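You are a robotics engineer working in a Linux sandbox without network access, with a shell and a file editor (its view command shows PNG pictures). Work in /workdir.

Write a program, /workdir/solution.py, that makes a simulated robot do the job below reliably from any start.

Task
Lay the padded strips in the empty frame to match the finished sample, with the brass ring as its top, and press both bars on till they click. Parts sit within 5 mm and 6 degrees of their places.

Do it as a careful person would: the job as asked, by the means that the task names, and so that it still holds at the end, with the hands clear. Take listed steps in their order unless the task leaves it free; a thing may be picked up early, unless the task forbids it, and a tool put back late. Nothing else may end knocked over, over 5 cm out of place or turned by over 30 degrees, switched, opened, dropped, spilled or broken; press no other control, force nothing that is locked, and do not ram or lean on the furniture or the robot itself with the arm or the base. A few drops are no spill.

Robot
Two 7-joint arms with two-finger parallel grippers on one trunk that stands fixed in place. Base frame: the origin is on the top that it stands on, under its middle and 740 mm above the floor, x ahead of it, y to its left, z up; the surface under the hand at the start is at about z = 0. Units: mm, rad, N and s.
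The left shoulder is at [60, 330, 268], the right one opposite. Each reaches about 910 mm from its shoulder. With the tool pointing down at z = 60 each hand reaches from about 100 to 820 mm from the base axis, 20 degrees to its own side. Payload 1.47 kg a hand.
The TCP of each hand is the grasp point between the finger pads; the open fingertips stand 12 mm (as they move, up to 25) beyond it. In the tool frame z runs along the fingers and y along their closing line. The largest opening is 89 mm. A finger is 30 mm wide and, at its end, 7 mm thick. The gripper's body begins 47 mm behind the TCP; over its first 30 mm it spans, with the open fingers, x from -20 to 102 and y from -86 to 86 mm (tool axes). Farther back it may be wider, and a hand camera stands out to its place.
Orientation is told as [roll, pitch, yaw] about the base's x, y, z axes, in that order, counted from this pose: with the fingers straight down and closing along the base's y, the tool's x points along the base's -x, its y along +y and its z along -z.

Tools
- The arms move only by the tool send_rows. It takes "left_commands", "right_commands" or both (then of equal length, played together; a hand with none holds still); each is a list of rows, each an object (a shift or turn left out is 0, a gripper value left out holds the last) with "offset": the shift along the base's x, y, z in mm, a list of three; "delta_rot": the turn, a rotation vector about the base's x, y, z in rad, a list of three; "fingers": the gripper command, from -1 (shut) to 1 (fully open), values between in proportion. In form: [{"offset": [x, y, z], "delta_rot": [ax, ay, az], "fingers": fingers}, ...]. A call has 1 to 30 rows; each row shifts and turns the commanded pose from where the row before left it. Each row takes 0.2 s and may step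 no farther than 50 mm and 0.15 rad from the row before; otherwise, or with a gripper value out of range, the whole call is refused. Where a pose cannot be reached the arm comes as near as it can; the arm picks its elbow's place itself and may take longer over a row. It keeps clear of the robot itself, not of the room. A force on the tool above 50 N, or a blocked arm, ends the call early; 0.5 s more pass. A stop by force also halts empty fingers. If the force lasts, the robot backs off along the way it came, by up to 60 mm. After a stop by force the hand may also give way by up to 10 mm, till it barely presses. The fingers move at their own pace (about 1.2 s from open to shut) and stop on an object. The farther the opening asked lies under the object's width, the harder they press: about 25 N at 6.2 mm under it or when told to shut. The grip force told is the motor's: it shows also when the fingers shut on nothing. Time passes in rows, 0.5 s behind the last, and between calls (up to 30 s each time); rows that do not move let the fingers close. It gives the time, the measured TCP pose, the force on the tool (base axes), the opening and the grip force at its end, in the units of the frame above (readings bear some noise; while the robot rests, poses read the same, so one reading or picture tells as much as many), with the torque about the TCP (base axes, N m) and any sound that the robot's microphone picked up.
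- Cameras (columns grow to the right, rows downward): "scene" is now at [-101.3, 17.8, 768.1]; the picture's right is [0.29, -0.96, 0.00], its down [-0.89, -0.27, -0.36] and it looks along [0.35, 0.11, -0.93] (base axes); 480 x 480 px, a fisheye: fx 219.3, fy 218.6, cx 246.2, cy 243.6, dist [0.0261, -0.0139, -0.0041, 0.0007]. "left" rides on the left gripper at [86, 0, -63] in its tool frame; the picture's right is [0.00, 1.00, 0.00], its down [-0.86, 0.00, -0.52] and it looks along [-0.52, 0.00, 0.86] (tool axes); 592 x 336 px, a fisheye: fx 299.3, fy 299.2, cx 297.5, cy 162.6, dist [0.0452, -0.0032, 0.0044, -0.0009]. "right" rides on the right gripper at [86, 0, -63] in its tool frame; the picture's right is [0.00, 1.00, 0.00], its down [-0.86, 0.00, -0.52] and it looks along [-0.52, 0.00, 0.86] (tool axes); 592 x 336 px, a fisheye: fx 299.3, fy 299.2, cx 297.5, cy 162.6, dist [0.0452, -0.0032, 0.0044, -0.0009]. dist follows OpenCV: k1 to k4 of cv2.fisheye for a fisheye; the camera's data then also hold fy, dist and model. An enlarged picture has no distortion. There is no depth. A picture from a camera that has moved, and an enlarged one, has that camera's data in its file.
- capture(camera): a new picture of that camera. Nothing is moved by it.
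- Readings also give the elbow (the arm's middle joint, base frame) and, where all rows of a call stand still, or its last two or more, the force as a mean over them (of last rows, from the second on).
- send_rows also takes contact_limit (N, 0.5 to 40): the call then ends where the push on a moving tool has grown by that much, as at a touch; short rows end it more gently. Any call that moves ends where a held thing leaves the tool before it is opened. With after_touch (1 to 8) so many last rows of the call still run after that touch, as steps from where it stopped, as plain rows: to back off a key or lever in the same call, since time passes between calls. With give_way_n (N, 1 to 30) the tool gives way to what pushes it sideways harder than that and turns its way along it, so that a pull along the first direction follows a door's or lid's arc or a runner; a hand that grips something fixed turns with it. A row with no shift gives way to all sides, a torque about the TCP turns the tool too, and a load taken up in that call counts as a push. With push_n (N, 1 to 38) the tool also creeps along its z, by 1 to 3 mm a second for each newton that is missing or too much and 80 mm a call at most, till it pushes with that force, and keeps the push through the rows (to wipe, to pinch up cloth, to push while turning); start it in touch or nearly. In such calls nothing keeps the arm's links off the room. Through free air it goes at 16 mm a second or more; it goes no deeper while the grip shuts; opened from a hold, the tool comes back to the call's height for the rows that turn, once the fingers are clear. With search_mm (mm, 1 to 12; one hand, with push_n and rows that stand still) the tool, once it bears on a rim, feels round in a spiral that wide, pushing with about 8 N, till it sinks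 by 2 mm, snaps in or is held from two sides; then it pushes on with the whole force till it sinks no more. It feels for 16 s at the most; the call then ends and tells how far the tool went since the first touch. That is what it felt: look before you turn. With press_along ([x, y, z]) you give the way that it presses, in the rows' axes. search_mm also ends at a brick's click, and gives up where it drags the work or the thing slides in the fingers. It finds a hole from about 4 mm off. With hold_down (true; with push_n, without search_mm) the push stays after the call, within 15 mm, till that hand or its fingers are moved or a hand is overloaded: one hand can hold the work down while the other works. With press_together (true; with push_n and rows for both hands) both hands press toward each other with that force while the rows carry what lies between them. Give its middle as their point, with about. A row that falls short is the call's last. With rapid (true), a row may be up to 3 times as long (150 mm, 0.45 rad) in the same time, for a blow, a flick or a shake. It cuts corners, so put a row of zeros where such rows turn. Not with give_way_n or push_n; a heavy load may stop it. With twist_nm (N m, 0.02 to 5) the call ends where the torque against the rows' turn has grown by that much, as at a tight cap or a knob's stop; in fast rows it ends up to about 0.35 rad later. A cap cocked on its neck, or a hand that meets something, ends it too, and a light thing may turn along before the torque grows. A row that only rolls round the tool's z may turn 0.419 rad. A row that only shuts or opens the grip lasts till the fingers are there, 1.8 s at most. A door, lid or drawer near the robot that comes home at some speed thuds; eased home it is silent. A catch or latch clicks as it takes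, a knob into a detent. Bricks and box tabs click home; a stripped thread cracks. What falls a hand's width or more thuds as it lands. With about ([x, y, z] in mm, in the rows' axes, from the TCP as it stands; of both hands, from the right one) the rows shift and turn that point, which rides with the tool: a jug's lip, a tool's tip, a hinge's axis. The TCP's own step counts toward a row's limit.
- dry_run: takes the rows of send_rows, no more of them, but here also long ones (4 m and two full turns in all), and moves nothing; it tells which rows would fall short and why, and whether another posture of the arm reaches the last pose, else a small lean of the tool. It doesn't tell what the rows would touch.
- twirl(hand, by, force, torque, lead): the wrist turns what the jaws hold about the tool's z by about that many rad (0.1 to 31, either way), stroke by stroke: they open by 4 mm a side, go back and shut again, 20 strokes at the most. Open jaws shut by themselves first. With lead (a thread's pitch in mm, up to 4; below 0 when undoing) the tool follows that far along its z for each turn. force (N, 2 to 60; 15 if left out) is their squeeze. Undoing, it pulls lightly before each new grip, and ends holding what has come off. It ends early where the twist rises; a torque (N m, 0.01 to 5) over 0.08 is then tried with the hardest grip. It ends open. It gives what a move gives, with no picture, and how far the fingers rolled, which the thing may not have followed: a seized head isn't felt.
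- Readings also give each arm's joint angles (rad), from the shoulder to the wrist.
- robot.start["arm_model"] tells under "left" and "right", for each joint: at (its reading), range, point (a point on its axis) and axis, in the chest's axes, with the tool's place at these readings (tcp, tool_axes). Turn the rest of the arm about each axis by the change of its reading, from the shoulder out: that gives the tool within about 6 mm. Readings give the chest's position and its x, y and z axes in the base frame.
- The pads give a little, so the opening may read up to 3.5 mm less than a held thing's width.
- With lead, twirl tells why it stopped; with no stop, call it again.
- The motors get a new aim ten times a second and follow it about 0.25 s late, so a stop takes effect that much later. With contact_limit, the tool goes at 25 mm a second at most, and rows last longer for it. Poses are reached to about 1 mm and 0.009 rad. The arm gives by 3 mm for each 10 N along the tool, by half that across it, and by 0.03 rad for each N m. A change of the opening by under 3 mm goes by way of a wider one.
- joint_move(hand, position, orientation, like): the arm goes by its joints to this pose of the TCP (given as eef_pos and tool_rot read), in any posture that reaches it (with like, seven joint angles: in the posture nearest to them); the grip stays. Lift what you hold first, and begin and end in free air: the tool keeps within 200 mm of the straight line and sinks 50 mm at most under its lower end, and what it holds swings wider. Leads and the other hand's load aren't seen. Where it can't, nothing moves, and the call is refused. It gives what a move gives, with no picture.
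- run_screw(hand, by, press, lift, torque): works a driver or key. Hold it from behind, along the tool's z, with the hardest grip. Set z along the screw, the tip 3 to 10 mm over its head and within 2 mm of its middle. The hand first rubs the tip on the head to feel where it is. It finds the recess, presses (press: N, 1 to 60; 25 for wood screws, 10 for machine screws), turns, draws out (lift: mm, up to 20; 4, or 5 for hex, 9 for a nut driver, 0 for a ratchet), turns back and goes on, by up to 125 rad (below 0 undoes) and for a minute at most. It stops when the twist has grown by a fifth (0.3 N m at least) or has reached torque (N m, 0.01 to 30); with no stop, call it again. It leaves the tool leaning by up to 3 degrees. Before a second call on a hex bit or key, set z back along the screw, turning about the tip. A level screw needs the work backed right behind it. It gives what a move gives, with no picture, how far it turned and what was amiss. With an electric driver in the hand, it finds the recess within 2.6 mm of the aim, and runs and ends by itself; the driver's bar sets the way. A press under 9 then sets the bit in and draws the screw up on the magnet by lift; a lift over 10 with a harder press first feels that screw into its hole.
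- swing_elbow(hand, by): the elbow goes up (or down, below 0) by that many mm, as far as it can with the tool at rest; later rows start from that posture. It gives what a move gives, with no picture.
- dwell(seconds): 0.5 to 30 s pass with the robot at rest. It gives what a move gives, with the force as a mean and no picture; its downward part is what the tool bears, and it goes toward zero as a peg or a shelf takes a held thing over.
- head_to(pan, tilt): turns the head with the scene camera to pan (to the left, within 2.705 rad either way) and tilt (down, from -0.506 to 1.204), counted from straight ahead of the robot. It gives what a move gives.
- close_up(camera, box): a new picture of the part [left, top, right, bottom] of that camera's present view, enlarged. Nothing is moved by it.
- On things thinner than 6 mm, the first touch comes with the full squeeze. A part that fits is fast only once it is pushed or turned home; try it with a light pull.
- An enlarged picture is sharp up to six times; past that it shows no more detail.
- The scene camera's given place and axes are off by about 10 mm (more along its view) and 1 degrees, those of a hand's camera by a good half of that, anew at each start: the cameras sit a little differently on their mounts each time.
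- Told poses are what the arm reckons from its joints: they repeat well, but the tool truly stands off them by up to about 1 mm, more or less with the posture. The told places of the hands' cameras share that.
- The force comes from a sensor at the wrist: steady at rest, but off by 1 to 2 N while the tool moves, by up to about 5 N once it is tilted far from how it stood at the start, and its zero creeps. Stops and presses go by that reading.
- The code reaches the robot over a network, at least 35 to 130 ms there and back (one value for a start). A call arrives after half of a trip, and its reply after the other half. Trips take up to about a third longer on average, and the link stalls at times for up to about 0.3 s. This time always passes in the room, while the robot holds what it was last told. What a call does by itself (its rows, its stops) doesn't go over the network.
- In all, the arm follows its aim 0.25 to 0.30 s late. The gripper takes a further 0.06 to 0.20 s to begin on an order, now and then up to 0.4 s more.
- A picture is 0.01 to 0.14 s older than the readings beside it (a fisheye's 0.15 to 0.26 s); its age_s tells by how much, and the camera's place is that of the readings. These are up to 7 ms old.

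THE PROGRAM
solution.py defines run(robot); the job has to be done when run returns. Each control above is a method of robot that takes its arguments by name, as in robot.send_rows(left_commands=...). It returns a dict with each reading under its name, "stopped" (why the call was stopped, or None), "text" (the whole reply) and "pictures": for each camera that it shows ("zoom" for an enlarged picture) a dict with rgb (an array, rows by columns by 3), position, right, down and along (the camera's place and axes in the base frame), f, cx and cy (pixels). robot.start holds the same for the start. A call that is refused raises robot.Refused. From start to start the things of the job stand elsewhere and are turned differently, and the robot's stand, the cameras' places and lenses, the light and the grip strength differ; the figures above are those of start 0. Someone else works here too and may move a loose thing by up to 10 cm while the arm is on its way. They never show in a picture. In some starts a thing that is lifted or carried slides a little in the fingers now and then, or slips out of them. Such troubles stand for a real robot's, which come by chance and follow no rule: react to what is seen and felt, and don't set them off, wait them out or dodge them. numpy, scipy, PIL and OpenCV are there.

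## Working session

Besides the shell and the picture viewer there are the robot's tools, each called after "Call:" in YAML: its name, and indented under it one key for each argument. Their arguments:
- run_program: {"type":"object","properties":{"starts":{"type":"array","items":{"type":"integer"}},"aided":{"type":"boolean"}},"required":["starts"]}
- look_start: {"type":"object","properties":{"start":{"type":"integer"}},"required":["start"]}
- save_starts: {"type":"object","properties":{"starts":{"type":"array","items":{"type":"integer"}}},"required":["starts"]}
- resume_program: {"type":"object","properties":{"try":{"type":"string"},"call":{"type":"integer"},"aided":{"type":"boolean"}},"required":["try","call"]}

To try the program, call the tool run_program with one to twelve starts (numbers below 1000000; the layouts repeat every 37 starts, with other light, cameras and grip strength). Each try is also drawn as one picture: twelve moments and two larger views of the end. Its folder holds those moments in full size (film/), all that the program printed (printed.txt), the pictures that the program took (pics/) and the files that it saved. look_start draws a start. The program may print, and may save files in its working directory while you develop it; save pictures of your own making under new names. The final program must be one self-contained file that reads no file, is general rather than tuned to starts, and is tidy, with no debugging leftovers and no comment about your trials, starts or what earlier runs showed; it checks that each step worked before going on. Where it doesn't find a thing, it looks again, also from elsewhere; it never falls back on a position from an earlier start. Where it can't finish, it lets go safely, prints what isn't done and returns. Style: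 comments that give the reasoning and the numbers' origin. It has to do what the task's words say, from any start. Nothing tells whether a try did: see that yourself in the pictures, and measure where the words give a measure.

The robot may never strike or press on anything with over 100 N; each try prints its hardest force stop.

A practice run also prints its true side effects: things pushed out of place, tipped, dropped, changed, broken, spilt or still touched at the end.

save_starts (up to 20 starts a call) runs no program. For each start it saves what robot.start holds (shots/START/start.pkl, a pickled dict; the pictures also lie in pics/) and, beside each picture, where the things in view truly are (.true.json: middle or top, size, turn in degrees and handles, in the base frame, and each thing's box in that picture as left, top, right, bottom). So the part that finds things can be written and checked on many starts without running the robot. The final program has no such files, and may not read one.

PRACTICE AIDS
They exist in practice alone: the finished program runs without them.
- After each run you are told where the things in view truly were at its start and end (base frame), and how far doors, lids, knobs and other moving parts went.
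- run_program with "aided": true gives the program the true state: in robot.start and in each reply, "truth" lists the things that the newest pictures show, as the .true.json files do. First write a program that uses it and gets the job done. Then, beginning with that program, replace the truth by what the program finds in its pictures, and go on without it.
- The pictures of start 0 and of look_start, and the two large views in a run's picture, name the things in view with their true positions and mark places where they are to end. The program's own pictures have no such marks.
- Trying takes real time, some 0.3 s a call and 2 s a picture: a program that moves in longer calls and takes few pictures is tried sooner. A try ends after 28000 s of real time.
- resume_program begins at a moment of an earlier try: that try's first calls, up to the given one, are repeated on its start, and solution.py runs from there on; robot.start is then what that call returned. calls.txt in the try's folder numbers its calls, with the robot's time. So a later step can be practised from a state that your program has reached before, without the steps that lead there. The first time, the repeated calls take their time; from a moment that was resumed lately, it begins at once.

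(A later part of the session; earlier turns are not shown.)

```bash
cd /workdir; cat src/a_base.py; cat src/b_arm.py
```

```text
"""Lays a log-cabin patchwork of padded strips in a frame and presses its two bars on.

Units are mm, rad, N and s; places are in the robot's base frame unless a name says otherwise.

The frame has about a millimetre of play, while the arm stops up to a millimetre off its aim.
So no strip is aimed straight into its slot: each is held by its top edge, lowered a little
off its place, slid against what already lies there, and only then let go.
"""
import copy
import itertools
from dataclasses import dataclass, replace

import cv2
import numpy as np
from scipy.ndimage import gaussian_filter
from scipy.optimize import linear_sum_assignment, minimize
from scipy.sparse.csgraph import dijkstra
from scipy.spatial.transform import Rotation
from scipy.stats import theilslopes

X, Y, Z = np.eye(3)
HANDS = ("left", "right")

# The tool's axes with the fingers straight down and no turn, as the task defines them.
DOWN = np.diag([-1.0, 1.0, -1.0])


class Trouble(Exception):
    """A step didn't work; the caller looks again and tries another way."""


class Refusal(Trouble):
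    """The robot refused a call, so nothing has moved."""


# A picture that shows next to nothing can also leave a fit without anything to go by.
FAILURES = (Trouble, ValueError, IndexError, cv2.error)


# ---------------------------------------------------------------------------- geometry

def turn(axis, angle):
    """The rotation matrix about a unit axis."""
    return cv2.Rodrigues(np.asarray(axis, float) * angle)[0]


def rotvec(R):
    return Rotation.from_matrix(R).as_rotvec()


def unit(v):
    return v / np.linalg.norm(v, axis=-1, keepdims=True)


def axes_of(along, up):
    """The axes whose x and z are these."""
    return np.array([along, np.cross(up, along), up]).T


def wrap(angle):
    return (angle + np.pi) % (2 * np.pi) - np.pi


class Pose:
    """A place p and axes R (as columns)."""

    def __init__(self, p=(0, 0, 0), R=None):
        self.p = np.array(p, float)
        self.R = np.eye(3) if R is None else np.array(R, float)

    @staticmethod
    def flat(x, y, z, yaw):
        return Pose((x, y, z), turn(Z, yaw))

    def __matmul__(self, other):
        return Pose(self(other.p), self.R @ other.R)

    def __call__(self, points):
        return np.asarray(points, float) @ self.R.T + self.p

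    def inv(self):
        return Pose(-self.R.T @ self.p, self.R.T)

    def shifted(self, by):
        return Pose(self.p + by, self.R)

    def nudged(self, six):
        """Shifted along and turned about its own axes."""
        return self @ Pose(six[:3], turn(six[3:], 1.0))

    @property
    def yaw(self):
        return np.arctan2(self.R[1, 0], self.R[0, 0])

    def level(self):
        """At the same place with z straight up; x runs as before or, if it stood up, as y did."""
        along = self.R[:, int(abs(self.R[2, 0]) > 0.7)]
        return Pose.flat(*self.p, np.arctan2(along[1], along[0]))


def box_points(low, high, count=2):
    """A grid through a box; with count 2, its corners."""
    return np.array(list(itertools.product(*np.linspace(low, high, count).T)))


# Directions all round, which stand for a ball's surface.
BALL = unit(box_points((-1, -1, -1), (1, 1, 1), 4))
# The same for the eighth of a ball that rounds a corner.
ROUNDING = unit(np.vstack([np.eye(3), [(1, 1, 1)], *itertools.permutations((0.87, 0.5, 0))]))


def box_distance(points, low, high):
    """Signed distance of points from a box that lies along their axes."""
    d = np.maximum(np.subtract(low, points), np.subtract(points, high))
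    return np.linalg.norm(np.maximum(d, 0), axis=-1) + np.minimum(d.max(-1), 0)


def skin(low, high, radius, count=900):
    """Points all over a rounded box, their normals, and the area that each stands for."""
    size, points, areas = high - low, [], []
    # They are crowded on and toward the ends, as only those tell the place along the box.
    shares, crowding = (4, 1, 1) / size, 0.6 * (size[0] > 60)
    for axis, side in itertools.product(range(3), (0, 1)):
        k = np.arange(int(count * shares[axis] / shares.sum() / 2))
        # Steps of the golden ratio spread any number of points evenly.
        p = np.insert(np.stack([(k + 0.5) / len(k), (k * 0.618034 + 0.3) % 1], 1), axis, side, 1)
        t, pull = np.pi * (2 * p[:, 0] - 1), crowding * (axis > 0)
        p[:, 0] += pull * np.sin(t) / (2 * np.pi)
        points.append(low + p * size)
        areas.append(size.prod() / size[axis] / len(k) * (1 + pull * np.cos(t)))
    points = np.vstack(points)
    core = np.clip(points, low + radius, high - radius)
    normals = unit(points - core)
    areas = np.concatenate(areas) * radius ** 2 / ((points - core) ** 2).sum(1)
    return [a.astype(np.float32) for a in (core + radius * normals, normals, areas)]


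def solve(residuals, x, spread, rounds=3, noise=0.5):
    """Gauss-Newton from x that heeds little what lies far out (Cauchy weights).

    Each unknown is believed to lie within its spread of zero. Errors along an edge go
    together, so all the points count only as much as 40 independent ones would.
    """
    x, spread = np.array(x, float), np.asarray(spread, float)
    for _ in range(rounds):
        r = residuals(x)
        J = np.stack([(residuals(x + step) - r) / 1e-3 for step in np.diag(spread * 1e-3)], 1)
        scale = max(noise, np.median(np.abs(r))) * 2
        w = 40 / len(r) / noise ** 2 / (1 + (r / scale) ** 2)
        x -= spread * np.linalg.solve(J.T * w @ J + np.eye(len(x)), J.T * w @ r + x / spread)
    return x


# ---------------------------------------------------------------------------- the parts

# Sizes measured on the parts; heights count from the table.
WIDE, HIGH, SQUARE = 20.0, 18.0, 32.0   # a strip's width and height; the middle patch's side
PLATE, INSET = 1.5, 2.0                 # its backing's thickness, and how far that stands back
FLOOR, RAIL, TRAY = 6.0, 14.0, 8.0      # the frame's felt, the top of its rails, a tray's top
INNER, OUTER = 96.5, 112.2              # half the frame's width inside and outside its rails
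RING = 126.0                            # from the frame's middle to the ring's
PEG_ALONG, PEG_ACROSS = 82.0, 104.5     # the four pegs, on the ring's rail and the one opposite
PEG = 8.0                               # how far they stand up from the rails
BAR = (225.0, 26.0, 18.0)               # a bar's length, its cap's width, its height
STEM, CAP = 14.4, 6.0                   # the width of a bar's stem and its cap's thickness
CLUTTER = 36.0                          # nothing loose on the table stands higher


class Part:
    """A strip or a bar. Its own x runs along it, its z toward its padded face or cap."""

    def __init__(self, colour, size, slot):
        self.colour, self.size, self.slot = colour, np.array(size, float), slot
        self.half = self.size / 2
        self.is_bar, self.is_square = colour == "brown", bool(size[0] == size[1])
        self.pose = None       # where it was last seen
        self.done = self.clicked = False
        self.mirages = []      # places where a closer look showed something else or nothing
        self.eyes = []         # where the hands' cameras have looked at it from
        self.searched = 1.0    # for each place, the chance that a search there has missed it
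        self.failed = []       # grasps that the arm didn't get into
        self.doubted = []      # places where its views disagreed or the fingers found nothing
        self.put = []          # where it has been put down; if that is needed again, not there
        self.misfits = 0       # how often it didn't go into its place
        self.pushes = 0        # how often it was found lying almost in its place
        self.doubts = 0        # how often a look at it wasn't believed; each makes the next milder
        self.misgrips = 0      # how often in a row the fingers found another width than they should
        self.fell = False      # it may lie any way up
        self.felt = None       # the width that a grip found instead of the one expected
        self.facing = np.zeros(2)   # where its face should look, if it was tipped onto its side
        # Each is a rounded body on a plain foot: the cap on the stem, the pad on the backing.
        x, y, z = self.half
        if self.is_bar:
            self.waist, radius, foot = z - CAP, 1.5, (x - 1, STEM / 2)
        else:
            self.waist, radius, foot = PLATE - z, 3.0, (x - INSET, y - INSET)
        self.foot = box_points((-foot[0], -foot[1], -z), (*foot, self.waist))
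        core = box_points((radius - x, radius - y, self.waist + radius), self.half - radius)
        signs = box_points((-1, -1, -1), (1, 1, 1))
        self.body = (core[:, None] + radius * signs[:, None] * ROUNDING).reshape(-1, 3)
        # The turns about its length in which it can rest; a bar's side leans on cap and stem.
        side = np.pi / 2 - self.is_bar * np.arctan2(y - foot[1], 2 * z - CAP + radius / 2)
        self.rolls = [turn(X, angle) for angle in (0, side, -side, np.pi)]
        self.skin = skin(Z * PLATE * (not self.is_bar) - self.half, self.half, radius)

    def __str__(self):
        return "a bar" if self.is_bar else f"the {self.colour} piece of {self.size[0]:.0f} mm"

    def below(self, R):
        """How far its lowest point lies under its middle when its axes are R."""
        return -(np.vstack([self.body, self.foot]) @ R[2]).min()

    def resting(self, x, y, R, ground):
        """Its pose with the axes R when it rests on the ground."""
        return Pose((x, y, ground + self.below(R)), R)

    def width(self, R):
        """What the fingers span: its sides or, if those are up and down, its face and backing."""
        if np.abs(R[2]).argmax() < 2:
            return self.size[2]
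        return STEM if self.is_bar and R[2, 2] < 0 else self.size[1]

    def footprint(self):
        """A level pose where it lies, and half its extent along those axes."""
        level = self.pose.level()
        return level, np.abs(level.R.T @ self.pose.R) @ self.half


def kind(part):
    """White and cream pass into each other with the light; their lengths tell them apart."""
    return "white" if part.colour == "cream" else part.colour


def upright(pose):
    return pose.R[2, 2] > 0.75


# ---------------------------------------------------------------------------- the arms

# Straight up, an arm is out of the other's way and hides little from the scene camera.
PARKED = np.array([0.8, -0.1, 0.0, 0.6, 0.0, 0.5, 0.0])

# The links as chains of balls, read off pictures of the arm standing straight up:
# the joint that carries it, from, to (from the shoulder, y toward the other arm) and radius.
LINKS = [(1, (0, 0, 0), (0, 10, 0), 55), (2, (0, 75, 0), (0, 60, 100), 52),
         (2, (0, 60, 100), (0, 0, 170), 50), (3, (0, 0, 170), (52, 0, 293), 52),
         (4, (52, -70, 293), (-25, -65, 320), 48), (4, (-25, -65, 320), (-25, -30, 430), 46),
         (4, (-25, -30, 430), (-25, 0, 500), 46), (5, (-25, 0, 500), (-25, -10, 635), 45),
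         (5, (-25, -10, 635), (-25, -50, 635), 45), (6, (-25, 0, 635), (-101, 0, 635), 45),
         (6, (-101, 0, 635), (-101, 0, 740), 42)]


def chain(a, b, radius):
    """Balls (x, y, z, radius) along a line, no farther apart than their radius."""
    count = int(np.linalg.norm(np.subtract(b, a)) / radius) + 2
    return np.linspace((*a, radius), (*b, radius), count)


# The scene camera's pole, with its foot and the bracket above that.
POLE = np.vstack([chain((0, 0, 5), (0, 0, 30), 48), chain((0, 0, 60), (0, 0, 100), 30),
                  chain((-50, 0, 102), (45, 0, 102), 26), chain((0, 0, 120), (-130, 0, 760), 22)])


NO_LOAD = np.zeros((0, 4))
CAMERA = np.array([86.0, 0, -63])   # a hand camera's place in the tool's axes


def fingertip(opening):
    """How far the tips stand beyond the TCP: each finger swings on a link of 55 mm."""
    return np.sqrt(55 ** 2 - ((opening - 18) / 2) ** 2) - 30.04


def straight_down(tool):
    """The tool's axes if it pointed straight down with its fingers closing the same way."""
    return turn(Z, np.arctan2(-tool.R[0, 1], tool.R[1, 1])) @ DOWN


def hand_balls(opening):
    """The gripper with its camera as balls in the tool's axes."""
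    tip, y = fingertip(opening), opening / 2
    balls = [(0, 0, -75, 35), (0, 0, -110, 40), (88, 0, -68, 18), (55, 0, -85, 20),
             (-38, 0, -90, 20)]
    for s in (1, -1):
        balls += [(x, s * (y + 3.5), tip - 3.5, 3.5) for x in (-11.5, 0, 11.5)]
        balls += [(x, s * (y + 7), tip - 24, 7) for x in (-8, 8)]
        balls += [(0, s * (y + 14), tip - 45, 14), (0, s * (y + 26), -50, 16)]
    return np.array(balls, float)


def in_sight(tool, points):
    """Which points a hand's camera shows well: within its picture and short of the fingers."""
    x, y, z = np.moveaxis(tool.inv()(points) - CAMERA, -1, 0)
    return (-x > 0.03 * z) & (-x < 0.74 * z) & (np.abs(y) < 1.1 * z)


def ball_gaps(a, b):
    """For each set of balls in a, the least gap to any ball in b."""
    apart = np.sqrt(np.maximum((a[..., :3] ** 2).sum(-1)[..., None] + (b[:, :3] ** 2).sum(-1)
                               - 2 * a[..., :3] @ b[:, :3].T, 0))
    return (apart - a[..., 3:] - b[:, 3]).min((-1, -2))


def box_gaps(balls, boxes):
    """For each set of balls, the least gap to any of the boxes (pose, low, high)."""
    gaps = [(box_distance(pose.inv()(balls[..., :3]), low, high) - balls[..., 3]).min(-1)
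            for pose, low, high in boxes]
    return np.min(gaps + [np.full(balls.shape[:-2], 1e3)], 0)


class Arm:
    """One arm: what it can reach, what it would meet, and its moves."""

    def __init__(self, robot, hand, readings, furniture):
        self.robot, self.hand, self.readings, self.furniture = robot, hand, readings, furniture
        model = robot.start["arm_model"][hand]
        chest = Pose(robot.start["chest position"], np.array(robot.start["chest axes"]).T)
        self.limits = np.array(model["range"]).T
        self.points, self.axes = chest(model["point"]), unit(np.array(model["axis"]) @ chest.R.T)
        self.tcp = chest @ Pose(model["tcp"], np.array(model["tool_axes"]).T)
        # The model is told for the start's angles; move it to where all angles are zero.
        R, p = self.links(-np.array([model["at"]]))
        self.points = np.einsum("ijk,ik->ij", R[0, :7], self.points) + p[0, :7]
        self.axes = np.einsum("ijk,ik->ij", R[0, :7], self.axes)
        self.tcp = Pose(p[0, 7], R[0, 7]) @ self.tcp
        self.shoulder = self.points[0]
        inward = (1, -np.sign(self.shoulder[1]), 1)
        chains = [chain(self.shoulder + np.multiply(a, inward),
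                        self.shoulder + np.multiply(b, inward), r) for _, a, b, r in LINKS]
        self.link_balls = np.vstack(chains)
        self.link_of = np.concatenate([[link[0]] * len(c) for link, c in zip(LINKS, chains)])
        self.column = chain((*self.shoulder[:2], 45), self.shoulder, 50)
        self.foot = np.array([(*(self.shoulder * (1, 1, 0) + 50 * turn(Z, a) @ X), 14)
                              for a in np.arange(0, 2 * np.pi, np.pi / 8)])
        self.other = None
        self.mount = np.zeros(6)      # the correction of its camera's told place
        self.tip_error = 0.0          # how much farther its tips reach than the camera says
        self.load = NO_LOAD           # what it carries, as balls in the tool's axes
        self.clicks = 0               # how many the microphone has picked up during its moves
        self.aim = self.pose          # the pose last commanded; rows count from there

    @property
    def pose(self):
        R = Rotation.from_euler("xyz", self.readings[self.hand + "_tool_rot"]).as_matrix()
        return Pose(self.readings[self.hand + "_eef_pos"], R @ DOWN)

    @property
    def q(self):
        return np.array(self.readings[self.hand + "_joint angles"])

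    @property
    def opening(self):
        return float(np.clip(self.readings[self.hand + "_gripper_width"], 0, 89))

    @property
    def force(self):
        return np.array(self.readings[self.hand + "_ft_force"])

    @property
    def parked(self):
        return np.abs(self.q - PARKED)[:6].max() < 0.25

    def links(self, q):
        """How each link is turned and shifted from the zero posture, for many postures."""
        R, p = [np.tile(np.eye(3), (len(q), 1, 1))], [np.zeros((len(q), 3))]
        for point, axis, angle in zip(self.points, self.axes, q.T):
            K, angle = np.cross(np.eye(3), axis), angle[:, None, None]
            step = np.eye(3) + np.sin(angle) * K + (1 - np.cos(angle)) * (K @ K)
            p.append(p[-1] + np.einsum("nij,nj->ni", R[-1], point - step @ point))
            R.append(R[-1] @ step)
        return np.stack(R, 1), np.stack(p, 1)

    def tool_at(self, q):
        R, p = self.links(q[None])
        return Pose(p[0, 7], R[0, 7]) @ self.tcp

    def postures(self, poses):
        """Joint angles for each pose with the elbow upright, and whether they reach it well."""
        goal_p, goal_R = np.array([t.p for t in poses]), np.array([t.R for t in poses])
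        out = goal_p - 200 * goal_R[:, :, 2] - self.shoulder
        bearing = np.arctan2(out[:, 1], out[:, 0])
        yaw = np.arctan2(-goal_R[:, 0, 1], goal_R[:, 1, 1])
        q = np.tile([0, 0.3, 0, 1.8, 0, 1.0, 0], (len(poses), 1))
        q[:, 0], q[:, 6] = np.sign(self.axes[0, 2]) * np.array([bearing,
                                                                wrap(np.pi - yaw + bearing)])
        for _ in range(22):
            R, p = self.links(q)
            tcp = R[:, 7] @ self.tcp.p + p[:, 7]
            twist = np.cross(R[:, 7] @ self.tcp.R, goal_R, axis=1).sum(2) / 2
            error = np.hstack([(goal_p - tcp) / 300, twist])
            axes = np.einsum("nijk,ik->nij", R[:, :7], self.axes)
            levers = tcp[:, None] - np.einsum("nijk,ik->nij", R[:, :7], self.points) - p[:, :7]
            Jt = np.concatenate([np.cross(axes, levers) / 300, axes], 2)
            Jt[:, 2] = 0
            step = (Jt @ np.linalg.solve(Jt.transpose(0, 2, 1) @ Jt + 1e-3 * np.eye(6),
                                         error[..., None]))[..., 0]
            q += step / np.maximum(np.abs(step).max(1, keepdims=True) / 0.4, 1)
        q[:, 6] = wrap(q[:, 6])
        # Close to a joint's end or with a straight arm, rows make the elbow swing far out.
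        room = np.minimum(q - self.limits[0], self.limits[1] - q)
        return q, ((np.abs(error).max(1) < 1e-3) & (room.min(1) > 0.12) & (room[:, 6] > 0.2)
                   & (q[:, 3] > 0.62) & (np.abs(q[:, 4]) < 2))

    def balls(self, q, opening, load=None):
        """The balls of the links and those of the hand with its load, for many postures."""
        R, p = self.links(q)
        hand = np.vstack([hand_balls(opening), self.load if load is None else load])
        links = np.einsum("nijk,ik->nij", R[:, self.link_of], self.link_balls[:, :3])
        in_hand = self.tcp(hand[:, :3]) @ R[:, 7].transpose(0, 2, 1) + p[:, 7:]
        return [np.dstack([centres, np.tile(radii, (len(q), 1))]) for centres, radii in
                ((links + p[:, self.link_of], self.link_balls[:, 3]), (in_hand, hand[:, 3]))]

    def body(self, q=None):
        links, hand = self.balls((self.q if q is None else q)[None], self.opening)
        return np.vstack([self.foot, self.column, links[0], hand[0]])

    def clearance(self, q, opening, load=None):
        """The gap to the furniture and to the robot itself, with the other arm parked."""
        links, hand = self.balls(q, opening, load)
        moving = np.concatenate([links, hand], 1)
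        forearm = np.concatenate([links[:, self.link_of >= 5], hand], 1)
        # The controller keeps a hand up to 31 mm off the arms' columns, by how it is turned.
        column = np.minimum(ball_gaps(forearm, self.column), ball_gaps(moving, self.other.column))
        # Lower down it reckons with wide open fingers, and keeps those 45 mm off an arm's foot.
        foot = ball_gaps(self.balls(q, 89, NO_LOAD)[1], self.other.foot)
        # The furniture is known from the scene camera only, to about 10 mm.
        return np.min([box_gaps(moving, self.furniture) - 10, column - 31, foot - 45,
                       ball_gaps(moving, np.vstack([POLE, self.other.body(PARKED)])) - 8,
                       (links[..., 2] - links[..., 3]).min(1) - CLUTTER], 0)

    def feasible(self, poses, opening, load=None):
        q, reached = self.postures(poses)
        gaps = np.full(len(q), -1e3)
        if reached.any():
            gaps[reached] = self.clearance(q[reached], opening, load)
        return q, gaps

    def call(self, control, **arguments):
        try:
            reply = getattr(self.robot, control)(**arguments)
        except self.robot.Refused as why:
            raise Refusal(f"{control} was refused: {why}") from None
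        self.readings.update(reply)
        self.clicks += any(line.startswith("heard") and ("snap" in line or "click" in line)
                           for line in reply["text"].splitlines())
        return reply

    def move(self, *poses, opening=None, step=30.0, **options):
        """In straight lines through the poses, step mm a row; the fingers move meanwhile."""
        rows, last = [], self.aim
        for pose in poses:
            shift, twist = pose.p - last.p, rotvec(pose.R @ last.R.T)
            count = int(max(np.linalg.norm(shift) / step, np.linalg.norm(twist) / 0.1)) + 1
            rows += [{"offset": (shift / count).tolist(), "delta_rot": (twist / count).tolist()}
                     for _ in range(count)]
            last = pose
        if opening is not None:
            rows[0]["fingers"] = opening / 44.5 - 1
        reply = self.call("send_rows", **{self.hand + "_commands": rows}, **options)
        strayed = np.linalg.norm(self.pose.p - last.p) > 4
        self.aim = self.pose if reply["stopped"] or strayed else last
        if not options and (reply["stopped"] or strayed):
            raise Trouble(f"the {self.hand} arm fell short: {reply['stopped']}")
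        return reply

    def feel(self, pose, newtons=4.0, step=4.0):
        """Slowly to the pose, stopping at a touch; tells whether it got there freely."""
        reply = self.move(pose, step=step, contact_limit=newtons)
        return not reply["stopped"] and np.linalg.norm(self.pose.p - pose.p) < 3

    def settle(self, pose, within=0.35):
        """The joints stick about a millimetre short of their aim, so it aims past by the miss."""
        rest = self.force
        for _ in range(3):
            shift, twist = pose.p - self.pose.p, rotvec(pose.R @ self.pose.R.T)
            if (max(np.abs(shift).max(), 80 * np.abs(twist).max()) < within
                    or np.linalg.norm(self.force - rest) > 5):
                break
            self.move(Pose(self.aim.p + shift, turn(twist, 1.0) @ self.aim.R))

    def grip(self, opening):
        self.call("send_rows", **{self.hand + "_commands": [{"fingers": opening / 44.5 - 1}]})

    def passable(self, a, b, margin):
        """Whether the joints can go straight from a to b, no nearer to things than at its ends."""
        q = np.linspace(a, b, int(np.abs(b - a).max() / 0.04) + 2)
        gaps, hand = self.clearance(q, self.opening), self.balls(q, self.opening)[1]
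        heights = (hand[..., 2] - hand[..., 3]).min(1)
        R, p = self.links(q)
        tcp = R[:, 7] @ self.tcp.p + p[:, 7]
        # The last two are joint_move's own bounds of 200 and 50 mm, with a margin.
        return (gaps.min() > min(margin, gaps[0], gaps[-1]) - 2
                and heights.min() > min(CLUTTER + 10, heights[0], heights[-1]) - 2
                and np.linalg.norm(tcp - np.linspace(tcp[0], tcp[-1], len(q)), axis=1).max() < 180
                and tcp[:, 2].min() > min(tcp[0, 2], tcp[-1, 2]) - 40)

    def stopovers(self, goal, many):
        """Postures above and beside the straight way to goal, to go round by."""
        straight, nodes = np.linspace(self.q, goal, 3 if many else 5), []
        for q in straight:
            out = (self.tool_at(q).p - self.shoulder) * (1, 1, 0)
            spots = [out, 380 * unit(out)]
            if many:
                # Drawn in or swung aside, a long part has room to turn clear of the easel.
                spots += [270 * unit(out)] + [0.85 * turn(Z, a) @ out for a in (0.3, -0.3)]
            found, reached = self.postures([
                Pose.flat(*(self.shoulder + spot)[:2], z, np.pi + np.arctan2(spot[1], spot[0]))
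                @ Pose(R=DOWN) for spot in spots for z in (125, 210, 360)])
            nodes += [(*posture[:6], wrist) for posture in found[reached]
                      for wrist in (straight[:, 6] if many else q[6:])]
        nodes = np.array([PARKED, *nodes])
        return nodes[self.clearance(nodes, self.opening) > 10]

    def route(self, goal, refused, many, margin):
        """The postures on the quickest free way to goal, or None; low ways are preferred."""
        if not refused and self.passable(self.q, goal, margin):
            return [goal]
        nodes = np.vstack([self.q, goal, self.stopovers(goal, many)])
        heights = np.array([self.tool_at(n).p[2] for n in nodes])
        # Seconds at 0.8 rad/s and one for each stop; a dropped part falls less from a low way.
        cost = np.abs(nodes[:, None] - nodes).max(-1) / 0.8 + 1 + heights / 200
        for leg in refused:
            cost[np.ix_(*(np.abs(nodes - end).max(1) < 0.15 for end in leg))] = np.inf
        checked = set()
        while True:
            total, before = dijkstra(cost, indices=0, return_predecessors=True)
            if np.isinf(total[1]):
                return None
            way = [1]
            while way[0]:
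                way.insert(0, before[way[0]])
            # A blocked way is most often blocked near its ends, so those legs are tried first.
            legs = list(zip(way, way[1:]))
            for leg in legs[-1:] + legs[:-1]:
                if leg not in checked and not self.passable(*nodes[list(leg)], margin):
                    cost[leg] = np.inf
                    break
                checked.add(leg)
            else:
                return list(nodes[way[1:]])

    def joint_move(self, q, pose=None):
        pose = pose or self.tool_at(q)
        rpy = Rotation.from_matrix(pose.R @ DOWN).as_euler("xyz")
        reply = self.call("joint_move", hand=self.hand, position=pose.p.tolist(),
                          orientation=rpy.tolist(), like=q.tolist())
        self.aim = self.pose if reply["stopped"] else pose
        if reply["stopped"]:
            raise Trouble(f"the {self.hand} arm was stopped: {reply['stopped']}")

    def go(self, goal, pose=None):
        """By a free way to the posture goal; round another way where a leg is refused."""
        refused = []
        while True:
            way = (self.route(goal, refused, False, 15) or self.route(goal, refused, True, 15)
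                   or self.route(goal, refused, True, 0))
            if way is None:
                raise Trouble(f"the {self.hand} arm finds no free way")
            try:
                for k, q in enumerate(way, 1):
                    self.joint_move(q, pose if k == len(way) else None)
                return
            except Refusal:
                refused.append((self.q, q))
                note("refused", self.pose, self.tool_at(q), q=self.q * 10, to=q * 10)
                if len(refused) == 3:
                    raise

    def park(self):
        if not self.parked:
            self.go(np.append(PARKED[:6], self.q[6] / 2))

    def travel(self, pose):
        """To the pose through free air, once the other arm is out of the way."""
        self.other.park()
        q, reached = self.postures([pose])
        if not reached[0]:
            raise Trouble(f"the {self.hand} arm can't reach {pose.p.round()}")
        self.go(q[0], pose)

    def look(self):
        """A picture from the hand, without what the fingers and the robot's own body hide."""
        # A picture is up to 0.26 s old, so the arm must have stood still for that long.
        self.call("dwell", seconds=0.5)
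        view = View(self.robot.capture(camera=self.hand)["pictures"][self.hand], self.mount)
        y, tip = self.opening / 2, fingertip(self.opening)
        for s, (x, thick, back) in itertools.product((1, -1), ((16, 9, -1), (16, 19, 16),
                                                               (18, 30, 36), (20, 45, 52))):
            view.block_box(self.pose, (-x, s * (y - 0.5), -45), (x, s * (y + thick), tip - back))
        body = np.vstack([POLE, self.foot, self.column, self.other.foot, self.other.column])
        view.block_balls(body[:, :3], body[:, 3])
        return view
```

```bash
cd /workdir; cat src/c_see.py
```

```text
# ---------------------------------------------------------------------------- seeing

# Colours as log(R/G), log(B/G) and log G, less those of the table's wood in the same picture:
# that takes out each camera's cast and exposure. Measured on the parts' upper faces.
CLOTHS = {"red": (0.78, 0.30, -0.77), "orange": (0.61, -0.03, -0.41), "pink": (0.21, 0.36, -0.12),
          "yellow": (-0.02, -0.56, 0.10), "green": (-0.60, -0.13, -0.19),
          "teal": (-0.78, 0.29, -0.24), "blue": (-0.40, 0.71, -0.41),
          "cream": (-0.12, 0.13, 0.23), "white": (-0.19, 0.29, 0.36)}
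PALETTE = {**CLOTHS, "brown": (0.08, 0.07, -0.49), "wood": (0, 0, 0), "tray": (-0.22, 0.30, -0.45)}
BACKING, SHADED_BACKING = (-0.12, 0.20, 0.0), (-0.07, 0.11)
# The two pale cloths are hardly told from the backing but by their checks, this many mm apart.
CHECKS = {"white": 5.05, "cream": 6.1}
GREY = np.array(CLOTHS["white"][:2])


def colour_cost(colour, known, shade=0.35):
    """How unlike a known colour each pixel is, as minus a log likelihood.

    Shade and glare wash a colour out toward grey and change its brightness, but keep its hue,
    so the hue is held to most strictly.
    """
    strength = np.linalg.norm(known[:2] - GREY)
    u = (known[:2] - GREY) / strength if strength > 0.1 else unit(-GREY)
    a, b = colour[..., 0] - known[0], colour[..., 1] - known[1]
    along, across = 0.04 + 0.2 * strength, 0.025 + 0.05 * strength
    return (((a * u[0] + b * u[1]) / along) ** 2 + ((a * u[1] - b * u[0]) / across) ** 2
            + ((colour[..., 2] - known[2]) / shade) ** 2) / 2 + np.log(along * across)


def classify(colour):
    """For each name in the palette, how likely each pixel is to show that colour."""
    cost = np.stack([colour_cost(colour, known) for known in PALETTE.values()]).astype(np.float32)
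    odds = np.exp(cost.min(0) - cost)
    return dict(zip(PALETTE, odds / odds.sum(0)))


def sample(image, uv):
    uv = uv.astype(np.float32)
    grid = uv if uv.ndim == 3 else uv[None]
    out = cv2.remap(image, grid[..., 0], grid[..., 1], cv2.INTER_LINEAR,
                    borderMode=cv2.BORDER_REPLICATE)
    return out if uv.ndim == 3 else out[0]


class View:
    """A picture with its camera; mount corrects where the camera is told to be."""

    def __init__(self, picture, mount=np.zeros(6)):
        self.rgb = picture["rgb"].astype(np.float32)
        axes = np.stack([picture[k] for k in ("right", "down", "along")], 1)
        self.told = Pose(picture["position"], Rotation.from_matrix(axes).as_matrix())
        self.pose = self.told.nudged(mount)
        self.f = np.array([picture["f"], picture.get("fy", picture["f"])])
        self.centre = np.array([picture["cx"], picture["cy"]])
        self.dist = picture.get("dist")
        self.clear = np.ones(self.rgb.shape[:2], np.float32)
        self.clear[[0, 1, -2, -1]] = self.clear[:, [0, 1, -2, -1]] = 0
        # The added 6 keeps the grain of dark pixels from swamping their ratios.
        log = np.log(cv2.GaussianBlur(self.rgb, (0, 0), 0.8) + 6)
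        colour = np.stack([log[..., 0] - log[..., 1], log[..., 2] - log[..., 1], log[..., 1]], -1)
        self.colour = colour - self.wood(colour[::3, ::3][~self.floor()[::3, ::3]])

    def floor(self):
        """The pixels that look past the table's near edge, at a floor of another wood."""
        off = (np.dstack(np.indices(self.clear.shape)[::-1]) - self.centre) / self.f
        r = np.linalg.norm(off, axis=-1) + 1e-9
        rays = np.dstack([off, r / (r if self.dist is None else np.tan(r))]) @ self.pose.R.T
        return rays[..., 0] * self.pose.p[2] < np.minimum(rays[..., 2], 0) * self.pose.p[0]

    @staticmethod
    def wood(pixels):
        """The wood is the commonest bright colour whose blue lacks 1.5 times what its red gains."""
        a, b, light = pixels.T
        near = (b < -0.15) & (b > -0.55) & (np.abs(a + 0.65 * b) < 0.08) & (light > 4.4)
        wood = np.array([0.2, -0.3, 4.9], np.float32)
        for _ in range(3):
            if near.sum() > 100:
                wood = np.median(pixels[near], 0)
            near = (np.hypot(a - wood[0], b - wood[1]) < 0.07) & (light > 4.4)
        return wood

    def project(self, points, pose=None):
        pose = pose or self.pose
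        q = (points - pose.p) @ pose.R
        if self.dist is None:
            return self.centre + self.f * q[..., :2] / np.maximum(q[..., 2:], 1)
        r = np.hypot(q[..., 0], q[..., 1]) + 1e-9
        angle = np.arctan2(r, q[..., 2])
        bent = angle * np.polyval([*self.dist[::-1], 1], angle ** 2)
        return self.centre + self.f * q[..., :2] * (bent / r)[..., None]

    def shows(self, uv):
        return sample(self.clear, uv) > 0.9

    def pixels_per_mm(self, point):
        return self.f[0] / np.linalg.norm(point - self.pose.p)

    def covered(self, points):
        """The pixels that a convex body with these points covers."""
        mask = np.zeros(self.clear.shape, np.uint8)
        points = points[unit(points - self.pose.p) @ self.pose.R[:, 2] > 0.15]
        if len(points) > 2:
            outline = cv2.convexHull(self.project(points).round().astype(np.int32))
            cv2.fillConvexPoly(mask, outline, 1)
        return mask > 0

    def block(self, points):
        """Leaves out what a convex body with these points hides."""
        self.clear = np.where(self.covered(points), np.float32(0), self.clear)

    def block_box(self, pose, low, high):
        self.block(pose(box_points(low, high, 5)))

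    def block_balls(self, centres, radii):
        for centre, radius in zip(centres, radii):
            # The balls right at the camera stand for its own mount, which it doesn't see.
            if np.linalg.norm(centre - self.pose.p) > radius + 60:
                self.block(centre + radius * BALL)

    def edges(self, like, image, uv, normal, reach):
        """Along each normal, the point within reach pixels where like falls from 1 to 0.

        Gives these points and how clear each fall is. The colours say which edge it is; the
        image's slope there says where it is, to a part of a pixel.
        """
        t = np.arange(-np.ceil(reach) - 5, np.ceil(reach) + 5.01, 0.5)
        line = uv[:, None] + t[None, :, None] * normal[:, None]
        aside = (normal[:, ::-1] * (1, -1))[:, None]
        likes, values = (np.mean([sample(source, line + k * aside) for k in (-1.5, 0, 1.5)], 0)
                         for source in (like, image))
        total, values = np.cumsum(likes, 1), np.atleast_3d(values)
        i = np.arange(10, len(t) - 10)
        fall = (total[:, i - 1] - total[:, i - 9] - total[:, i + 8] + total[:, i]) / 8
        best = (fall * (1 - 0.3 * (t[i] / reach) ** 2)).argmax(1)
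        rows = np.arange(len(uv))
        around = values[rows[:, None], i[best][:, None] + np.arange(-5, 6)]
        slope = np.linalg.norm(around[:, 2:] - around[:, :-2], axis=-1)
        slope = np.maximum(slope - 0.5 * slope.max(1, keepdims=True), 0) + 1e-6
        found = t[i[best]] + 0.5 * slope @ np.arange(-4, 5) / slope.sum(1)
        return uv + found[:, None] * normal, fall[rows, best]


class Edges:
    """Points on a body's edges, matched with where one view shows those edges."""

    def __init__(self, view, like, image, pose, points, along, inward, reach):
        uv = view.project(pose(points))
        normal = unit(view.project(pose(points + 0.1 * along)) - uv)[:, ::-1] * (1, -1)
        inside = view.project(pose(points + 0.1 * inward)) - uv
        normal *= -np.sign((inside * normal).sum(1))[:, None]
        shown = view.shows(uv - 3 * normal) & view.shows(uv + 3 * normal)
        self.view, self.tried = view, points[shown]
        found, clear = view.edges(like, image, uv, normal, reach)
        good = shown & (clear > 0.3)
        self.points, self.found, self.normal = points[good], found[good], normal[good]

    def misses(self, pose, camera=None, stretch=1.0):
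        uv = self.view.project(pose(self.points * (stretch, 1, 1)), camera)
        return ((uv - self.found) * self.normal).sum(1)

    def support(self, pose, camera=None, stretch=1.0):
        """The share of the edges in view that were found about where the body has them."""
        allowed = max(1.5, 0.8 * self.view.pixels_per_mm(pose.p))
        close = np.exp(-(self.misses(pose, camera, stretch) / allowed) ** 2)
        return close.sum() / max(len(self.tried), 6)


def backing_stands_out(part, eye):
    return eye[2] < part.waist and not part.is_bar and part.colour not in CHECKS


def silhouette(part, eye):
    """The edges that bound a part's coloured faces as seen from eye, in its own axes.

    Gives points on them, their directions, directions into the colour, and the whole outline.
    """
    vertices = np.vstack([part.body, part.foot]) if part.is_bar else part.body
    rays = vertices - eye
    w = unit(-eye)
    u = unit(np.cross(w, np.eye(3)[np.abs(w).argmin()]))
    flat = np.stack([rays @ u, rays @ np.cross(w, u)], 1) / np.maximum(rays @ w, 1)[:, None]
    order = cv2.convexHull(flat.astype(np.float32) * 1e3, returnPoints=False).ravel()
    hull, in_body = vertices[order], order < len(part.body)
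    # A line from a bar's cap to its stem only spans the step between them.
    sides = [(a, b, -(a + b)) for a, b, real in
             zip(hull, np.roll(hull, 1, 0), in_body == np.roll(in_body, 1)) if real]
    if backing_stands_out(part, eye):
        # The grey backing is in view: the colour ends at its near edges, not at the pad's far ones.
        sides = [s for s in sides if max(s[0][2], s[1][2]) > part.waist + 3.1]
        x, y, z = part.foot[-1]
        for s in (1, -1):
            if s * eye[0] > x or not sides:
                sides.append((np.array([s * x, -y, z]), np.array([s * x, y, z]), s * X + Z))
            if s * eye[1] > y:
                sides.append((np.array([-x, s * y, z]), np.array([x, s * y, z]), s * Y + Z))
    rows = []
    for a, b, inward in sides:
        # Ends are short but alone tell the place along the part, so they are sampled closer.
        length = np.linalg.norm(b - a)
        count = int(min(length / 2, 6 + length / 8) + 0.4)
        rows += [(a + (b - a) * (k + 0.5) / count, (b - a) / length, unit(inward))
                 for k in range(count)]
    outline = np.concatenate([np.linspace(a, b, 6) for a, b in zip(hull, np.roll(hull, -1, 0))])
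    return (*np.reshape(rows or [(X, Y, Z)], (-1, 3, 3)).transpose(1, 0, 2), outline)


def own_share(colours, own, other):
    """For each of the colours, its share among the own pixels against that among the others."""
    shape = np.array([64, 64, 32])
    bins = np.clip((colours + (1.2, 1.2, 2.4)) / (0.04, 0.04, 0.13), 0, shape - 1)
    bins = np.ravel_multi_index(bins.astype(int).T, shape)

    def share(weights):
        count = np.bincount(bins, weights, shape.prod()).astype(np.float32).reshape(shape)
        return gaussian_filter(count / (count.sum() + 10), 0.75, truncate=3).ravel()[bins]

    own, other = share(own), share(other)
    return own / (own + other + 2e-5)


def own_colours(view, part, pose):
    """How much each pixel looks like the inside of the part's outline rather than its surround."""
    eye = pose.inv()(view.pose.p)
    inside = np.zeros(view.clear.shape, np.uint8)
    cv2.fillPoly(inside, [view.project(pose(silhouette(part, eye)[3])).round().astype(np.int32)], 1)
    if backing_stands_out(part, eye):
        inside[view.covered(pose(box_points(part.foot[0], part.foot[-1], 5)))] = 0
    band = max(5.0, 9 * view.pixels_per_mm(pose.p))
    away = cv2.distanceTransform(1 - inside, cv2.DIST_L2, 3)
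    near = away < 2 * band + 8
    own, other = cv2.erode(inside, np.ones((3, 3))), (away > 1.5) & (away < band)
    like = np.zeros(inside.shape, np.float32)
    like[near] = own_share(view.colour[near], (own * view.clear)[near], (other * view.clear)[near])
    return like


@dataclass
class Fit:
    pose: Pose
    length: float = 0.0
    score: float = 0.0      # the share of the part's outline or area that the views bear out
    ends: tuple = (0, 0)    # for each end, the share that is found; -1 where no view shows it


def fit_part(views, part, guess, spread, reaches, stretch=1e-4):
    """Fits the part's outline to the views, looking within each of reaches (mm) in turn.

    spread tells how far it may shift along and turn about its own axes from guess, and
    stretch by what share its length may differ.
    """
    def match(view, pose, reach):
        points, along, inward, _ = silhouette(part, pose.inv()(view.pose.p))
        return Edges(view, own_colours(view, part, pose), view.rgb, pose, points, along, inward,
                     max(2.0, reach * view.pixels_per_mm(pose.p)))

    x = np.zeros(7)
    for reach in reaches:
        matches = [match(view, guess.nudged(x[:6]), reach) for view in views]
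        if sum(len(m.points) for m in matches) < 10:
            return Fit(guess)
        x = solve(lambda y: np.concatenate([m.misses(guess.nudged(y[:6]), stretch=1 + y[6])
                                            for m in matches]), x, (*spread, stretch))
    pose = guess.nudged(x[:6])
    score = np.mean([m.support(pose, None, 1 + x[6]) for m in matches])
    # End faces lie in shade, so they are found less exactly; 4 mm still tells parts apart.
    matches, ends = [match(view, pose, 4) for view in views], []
    for side in (1, -1):
        counts = [[(side * p[:, 0] > part.half[0] - 3.2).sum() for p in (m.points, m.tried)]
                  for m in matches]
        ends.append(max([found / tried for found, tried in counts if tried >= 5], default=-1))
    return Fit(pose, part.size[0] * (1 + x[6]), score, ends)


def levelled(views, part, fit, grounds):
    """The fit held to lying flat at one of these heights, where it nearly says so already.

    An outline tells little about how a part is rolled, and the pads don't quite square it.
    A bar's is the less sure, as its stem can't be told from the shadow under its cap.
    """
    pose = fit.pose
    own_up = max([X, -X] + [roll[2] for roll in part.rolls], key=lambda up: up @ pose.R[2])
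    up, normal = np.abs(own_up).argmax(), pose.R @ own_up
    roll, height = (0.32, 6) if part.is_bar else (0.22, 4.5)
    # With one end on a tray it would rise by the tray's height or more over its length.
    rise = 0 if up == 0 else abs(pose.R[2, 0]) * part.size[0]
    if normal[2] < np.cos(roll) or rise > 0.55 * TRAY:
        return fit
    R, upward = Rotation.align_vectors([Z], [normal])[0].as_matrix() @ pose.R, np.arange(3) == up
    spread = (*np.where(upward, 0.2, 3), *np.where(upward, 0.05, 0.002))
    best = (0.7 * fit.score, fit)
    for guess in (part.resting(*pose.p[:2], R, ground) for ground in grounds):
        if abs(guess.p[2] - pose.p[2]) < height:
            flat = fit_part(views, part, guess, spread, (2.5, 1.5))
            flat.pose.p[2] = guess.p[2]
            best = max(best, (flat.score, flat), key=lambda b: b[0])
    return best[1]


class Patch:
    """What some views show of a part's colour near a level guess, taken as an area.

    Edges are exact, but a shadow or a tray's rim passes for one. An area is not so easily
    mistaken, so it finds the part and its length, and the edges only finish the fit.
    """

    def __init__(self, views, part, guess):
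        self.views, self.part, self.guess = views, part, guess
        self.maps = [np.dstack([self.likeness(view), view.clear]) for view in views]
        self.random = np.random.default_rng(0)

    def likeness(self, view):
        """From 1 to -1, how much each pixel is like what has the part's colour near the guess."""
        part, guess = self.part, self.guess
        inner, outer, near = (view.covered(guess(box_points(-part.half - by, part.half + by, 5)))
                              for by in ((4, 4, 0), (25, 20, 0), (45, 30, 0)))
        named = classify(view.colour[near])
        # A strip that fell may show its grey backing.
        pale = kind(part) == "white" or (part.fell and not part.is_bar)
        own = sum(named[name] for name in {part.colour, *CHECKS} if pale or name == part.colour)
        own, clear = own * inner[near], view.clear[near]
        like = np.full(near.shape, -1, np.float32)
        like[near] = 2 * own_share(view.colour[near], own * clear, (outer[near] - own) * clear) - 1
        # What is hidden speaks against it a little, so that a fit ends where the view does.
        like[view.clear == 0] = -0.1
        return cv2.GaussianBlur(like, (0, 0), 0.5 * view.pixels_per_mm(guess.p))

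    def weigh(self, p, R, length):
        """For many poses and lengths: the area that agrees, that in view, its agreement."""
        p, R, stretch = (a.astype(np.float32) for a in (p, R, length[:, None] / self.part.size[0]))
        sums, turned = 0, R.transpose(0, 2, 1)
        for view, image in zip(self.views, self.maps):
            points, normals, _ = self.part.skin
            facing = (unit((view.pose.p - p[0]) @ R[0] - points) * normals).sum(1) > -0.25
            points, normals, areas = (a[facing] for a in self.part.skin)
            areas = areas * np.where(np.abs(normals[:, 0]) > 0.7, 1, stretch)
            points = points * np.where(X > 0, stretch, 1)[:, None] @ turned + p[:, None]
            normals, rays = normals @ turned, view.pose.p.astype(np.float32) - points
            # Areas count as they show in the picture, or coming nearer would cost nothing.
            areas = (areas * np.maximum((unit(rays) * normals).sum(-1), 0)
                     * ((view.pose.p[2] - self.guess.p[2]) / rays[..., 2]) ** 2)
            like, clear = np.moveaxis(sample(image, view.project(points)), -1, 0)
            # The top must have the colour; a side may lie in deep shade or be the backing.
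            must = np.clip((normals[..., 2] - 0.3) / 0.55, 0.1, 1)
            terms = [np.maximum(like, like * must), clear * must, clear * must * like]
            sums = sums + (areas * terms).sum(-1)
        return sums

    def climb(self, fit, spread, rounds):
        """Improves a fit by drawing ever closer round the best quarter of 48 random changes.

        spread is that of the shifts and turns in level axes, and of the length.
        """
        level, mean, scatter = fit.pose.level().R, np.zeros(7), 0.5 * np.eye(7)

        def changed(x):
            x = x * spread
            return (fit.pose.p + x[:, :3] @ level.T,
                    Rotation.from_rotvec(x[:, 3:6] @ level.T).as_matrix() @ fit.pose.R,
                    np.maximum(fit.length + x[:, 6], 10))

        weights = np.log(12.5 / np.arange(1, 13))
        weights /= weights.sum()
        area = self.weigh(*changed(mean[None]))[1, 0] + 1
        for _ in range(rounds):
            z = self.random.standard_normal((24, 7))
            x = mean + np.vstack([0 * z[:1], z, -z]) @ np.linalg.cholesky(scatter).T
            value = self.weigh(*changed(x))[0] / area - 0.003 * (x ** 2).sum(1)
            steps = x[np.argsort(-value)[:12]] - mean
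            mean = mean + weights @ steps
            scatter = 0.25 * scatter + 0.75 * (steps.T * weights) @ steps + 1e-9 * np.eye(7)
        p, R, length = changed(mean[None])
        agreeing, in_view, agreement = self.weigh(p, R, length)[:, 0]
        return agreeing, Fit(Pose(p[0], R[0]), length[0], agreement / (in_view + 1))

    def fit(self, length):
        """The part's best pose and length; its height and slope too, given two views."""
        part, lever = self.part, max(self.part.half[0], 25)
        shapes = [np.eye(3)]
        if part.size[0] < 40:
            # So short a piece shows its direction poorly, and may as well stand on an edge.
            shapes += [turn(Y, np.pi / 2)] * (part.fell or part.is_square)
            shapes = [turn(Z, k * np.pi / 4) @ R for R in shapes for k in range(4)]
        starts = [Fit(self.guess @ Pose(R=R), length) for R in shapes]

        def slack(fit):
            """The next strip is 20 mm longer; a length that stands upright can't be told."""
            return not part.is_square and abs(fit.pose.R[2, 0]) < 0.7

        fit = max((self.climb(start, (8, 5, 0, 0, 0, 6 / lever, 12 * slack(start)), 6)
                   for start in starts), key=lambda found: found[0])[1]
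        depth, stretch = len(self.views) > 1, 8 * slack(fit)
        if part.is_bar:
            # Bars are all of one length, but the rails have their colour and would add to it.
            fit.length, stretch = part.size[0], 0
        fit = self.climb(fit, (5, 4, 7 * depth, 0, 6 / lever * depth, 3 / lever, stretch), 12)[1]
        # An end counts as seen where a view shows what lies just beyond it.
        beyond = box_points((fit.length / 2 + 2, -4, 4), (fit.length / 2 + 8, 4, 4))
        seen = [any(view.shows(view.project(fit.pose(beyond * (side, 1, 1)))).all()
                    for view in self.views) for side in (1, -1)]
        fit.ends = np.where(seen, 1, -1)
        hidden = 0 if all(seen) else max(0, part.size[0] - fit.length)
        fit.pose = fit.pose @ Pose(X * hidden * (fit.ends[1] - fit.ends[0]) / 4)
        fit.length += hidden
        return fit


def face(view, part, pose, side):
    """The colours along the middle of the padded face (side 1) or of the backing (-1), in steps
    of a millimetre, and which of them the view shows."""
    along = np.arange(4 - part.half[0], part.half[0] - 4)
    grid = np.stack(np.broadcast_arrays(along[:, None], np.arange(-3, 4), side * part.half[2]), -1)
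    uv = view.project(pose(grid))
    return sample(view.colour, uv).mean(1), view.shows(uv).all(1)


def checks(part, colours, shown):
    """How far the brightness along a face swings at the pale cloth's period, and at others."""
    light = (colours[:, 2] - gaussian_filter(colours[:, 2], 3)) * shown
    periods = np.arange(3, 12, 0.04)
    waves = np.abs(np.exp(2j * np.pi * np.arange(len(light)) / periods[:, None]) @ light)
    waves *= 2 / max(shown.sum(), 1)
    return waves[np.abs(periods / CHECKS[part.colour] - 1) < 0.04].max(), np.median(waves)


def top_agrees(view, part, pose):
    """The share of an upright part's top that looks as it should."""
    colours, shown = face(view, part, pose, 1)
    # Brightness says little here, as the hand casts its shadow.
    own, backing, wood = (colour_cost(colours, known, shade=3.0)
                          for known in (PALETTE[part.colour], BACKING, PALETTE["wood"]))
    if part.colour not in CHECKS:
        return shown @ (1.0 * (own < np.minimum(backing, wood) + 1)) / max(shown.sum(), 1)
    # Checks stand 4 to 10 times over the other periods; mere grain stays under 3.
    peak, others = checks(part, colours, shown)
    return (shown @ (1.0 * (np.minimum(own, backing) < wood + 1)) / max(shown.sum(), 1)
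            * np.interp(peak / (others + 1e-9), (2.5, 4), (0.5, 1)))


def backing_odds(view, part, pose):
    """How much likelier it is that the face where this pose has the backing is that than cloth."""
    eye = pose.inv()(view.pose.p)
    colours, shown = face(view, part, pose, -1)
    if part.is_bar or -eye[2] - part.half[2] < 0.2 * np.hypot(*eye[1:]) or shown.mean() < 0.4:
        return 1.0
    on_top = pose.R[2, 2] < -0.75
    if part.colour in CHECKS:
        # The backing swings by under 0.6 %, cloth by 1 to 2 %; on a shaded side often by less.
        return (3.0 if on_top else 1.2) / (1 + (checks(part, colours, shown)[0] / 0.006) ** 2)
    # The share of the way from the backing's colour to the cloth's.
    plain = BACKING[:2] if on_top else SHADED_BACKING
    way = np.subtract(PALETTE[part.colour][:2], plain)
    tint = (np.median(colours[shown, :2], 0) - plain) @ way / (way @ way)
    return 10 ** np.interp(tint, (0.05, 0.35), (1, -1))


def belief_in(part, R):
    """How likely the part is to lie with the axes R, from what has happened to it."""
    # Most parts lie upright, and only one that fell can lie upside down.
    belief = 1.0 if R[2, 2] > 0.75 else 0.75 if part.fell else 0.5 * (R[2, 2] > -0.75)
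    return belief * (3 ** (R[:2, 2] @ part.facing) if part.felt in (None, part.width(R)) else 0.03)


def bar_section(views, part, patch):
    """A bar's pose from the lines that the corners of its T-shaped section draw along it.

    Its outline alone looks much the same whichever way it is rolled.
    """
    y, z = part.half[1:]
    corners = np.array([(0, s * a, b) for s in (1, -1) for a, b in (
        (y - 0.4, z - 0.4), (y - 0.4, part.waist + 0.4), (STEM / 2, part.waist), (STEM / 2, -z))])
    rolls = np.array([turn(X, angle) for angle in np.arange(0, 2 * np.pi, np.pi / 30)])
    shifts = np.array([(0, a, b) for a in np.linspace(-7, 7, 29) for b in np.linspace(-9, 9, 25)])
    # Unless it leans on something it rests in one of four ways; that counts like one more line.
    nearness = rolls[:, 2] @ np.array(part.rolls)[:, 2].T
    score = (np.log([belief_in(part, patch.R @ roll) for roll in rolls])
             + 0.8 * (nearness.max(1) > np.cos(0.13)))[:, None]
    sunk = np.array([part.below(patch.R @ roll) for roll in rolls])[:, None] - patch(shifts)[:, 2]
    score = score - ((shifts / (1, 5, 7)) ** 2).sum(1) / 2 - (sunk.clip(0) / 2) ** 2 / 2
    places = (corners @ rolls.transpose(0, 2, 1))[:, None] + shifts[:, None]
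    t, along = np.arange(-32, 32, 0.25), np.arange(-60, 61, 3)[:, None, None] * X
    for view in views:
        eye = patch.inv()(view.pose.p) * (0, 1, 1)
        across = unit(np.cross(X, eye))
        uv = view.project(patch(along + t[:, None] * across))
        shown = cv2.erode(np.uint8(view.shows(uv)), np.ones((1, 9)))
        change = np.gradient(np.log(sample(view.rgb, uv) + 6), 0.25, axis=1)
        slope = np.linalg.norm((change * shown[..., None]).sum(0), axis=-1) / (shown.sum(0) + 3)
        # A peak of the slope is a line; a corner in view that draws none speaks against the pose.
        lines = np.tanh((slope - gaussian_filter(slope, 6)).clip(0) / 0.03) - 0.35
        rays = corners[:, None] + np.arange(1, 25)[:, None] * (unit(eye) @ rolls)[:, None, None]
        cap = box_distance(rays, (-1, 0.5 - y, part.waist + 0.5), (1, y - 0.5, z - 0.5))
        stem = box_distance(rays, (-1, -STEM / 2, -z), (1, STEM / 2, z - 1))
        seen = np.minimum(cap, stem).min(-1) > 0
        at = places @ across / (1 - places @ eye / (eye @ eye))
        # Corners that fall on the same line share it.
        middle = at[:, len(shifts) // 2]
        apart = middle[:, None] - middle[..., None]
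        crowd = (np.exp(-(apart / 1.5) ** 2) * seen[:, None]).sum(-1)
        score = score + (np.interp(at, t, lines) * (seen / np.maximum(crowd, 1))[:, None]).sum(-1)
    i, j = np.unravel_index(score.argmax(), score.shape)
    note("   section", patch @ Pose(shifts[j], rolls[i]), roll=wrap(i * np.pi / 30), ways=score.max(1)[[0, 11, 49, 30]], best=score.max())
    # The lines tell the roll to about a quarter of a radian.
    rests = nearness[i].max() > np.cos(0.25)
    return patch @ Pose(shifts[j], part.rolls[nearness[i].argmax()] if rests else rolls[i])


def fit_lying(views, part, patch, grounds):
    """From a patch's pose, the best fit of the edges among the ways that it can be rolled."""
    spread, found = np.array((3, 2, 2.5, 0.15, 2.5 / max(part.half[0], 25), 0.04)), []
    if part.is_bar and part.fell:
        along = fit_part(views, part, patch, spread, (3, 2, 1.5), 0.03).pose.R[:, 0]
        unrolled = Pose(patch.p, axes_of(along, unit(Z - along * along[2])))
        fit = fit_part(views, part, bar_section(views, part, unrolled),
                       spread * (1, 0.1, 0.1, 0.02, 0.1, 0.1), (3, 2, 1.5), 0.03)
        return levelled(views, part, fit, grounds)
    # A patch is put about a millimetre too high, as the shaded foot of a side hardly counts.
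    top = patch.p[2] - 1.2 + part.half @ np.abs(patch.R[2])
    for R in (patch.R @ roll for roll in part.rolls):
        belief = belief_in(part, R)
        if belief:
            guess = Pose((*patch.p[:2], top - part.below(-R)), R)
            fit = fit_part(views, part, guess, spread, (3, 2, 1.5), 0.03)
            # Nothing lies under the table.
            fit.pose.p[2] = max(fit.pose.p[2], part.below(fit.pose.R))
            fit = levelled(views, part, fit, grounds)
            odds = np.prod([backing_odds(view, part, fit.pose) for view in views])
            found.append((belief * odds * fit.score ** 2, fit))
            note("   way", fit.pose, belief=belief, odds=odds, o=fit.score)
    return max(found, key=lambda f: f[0])[1]
```

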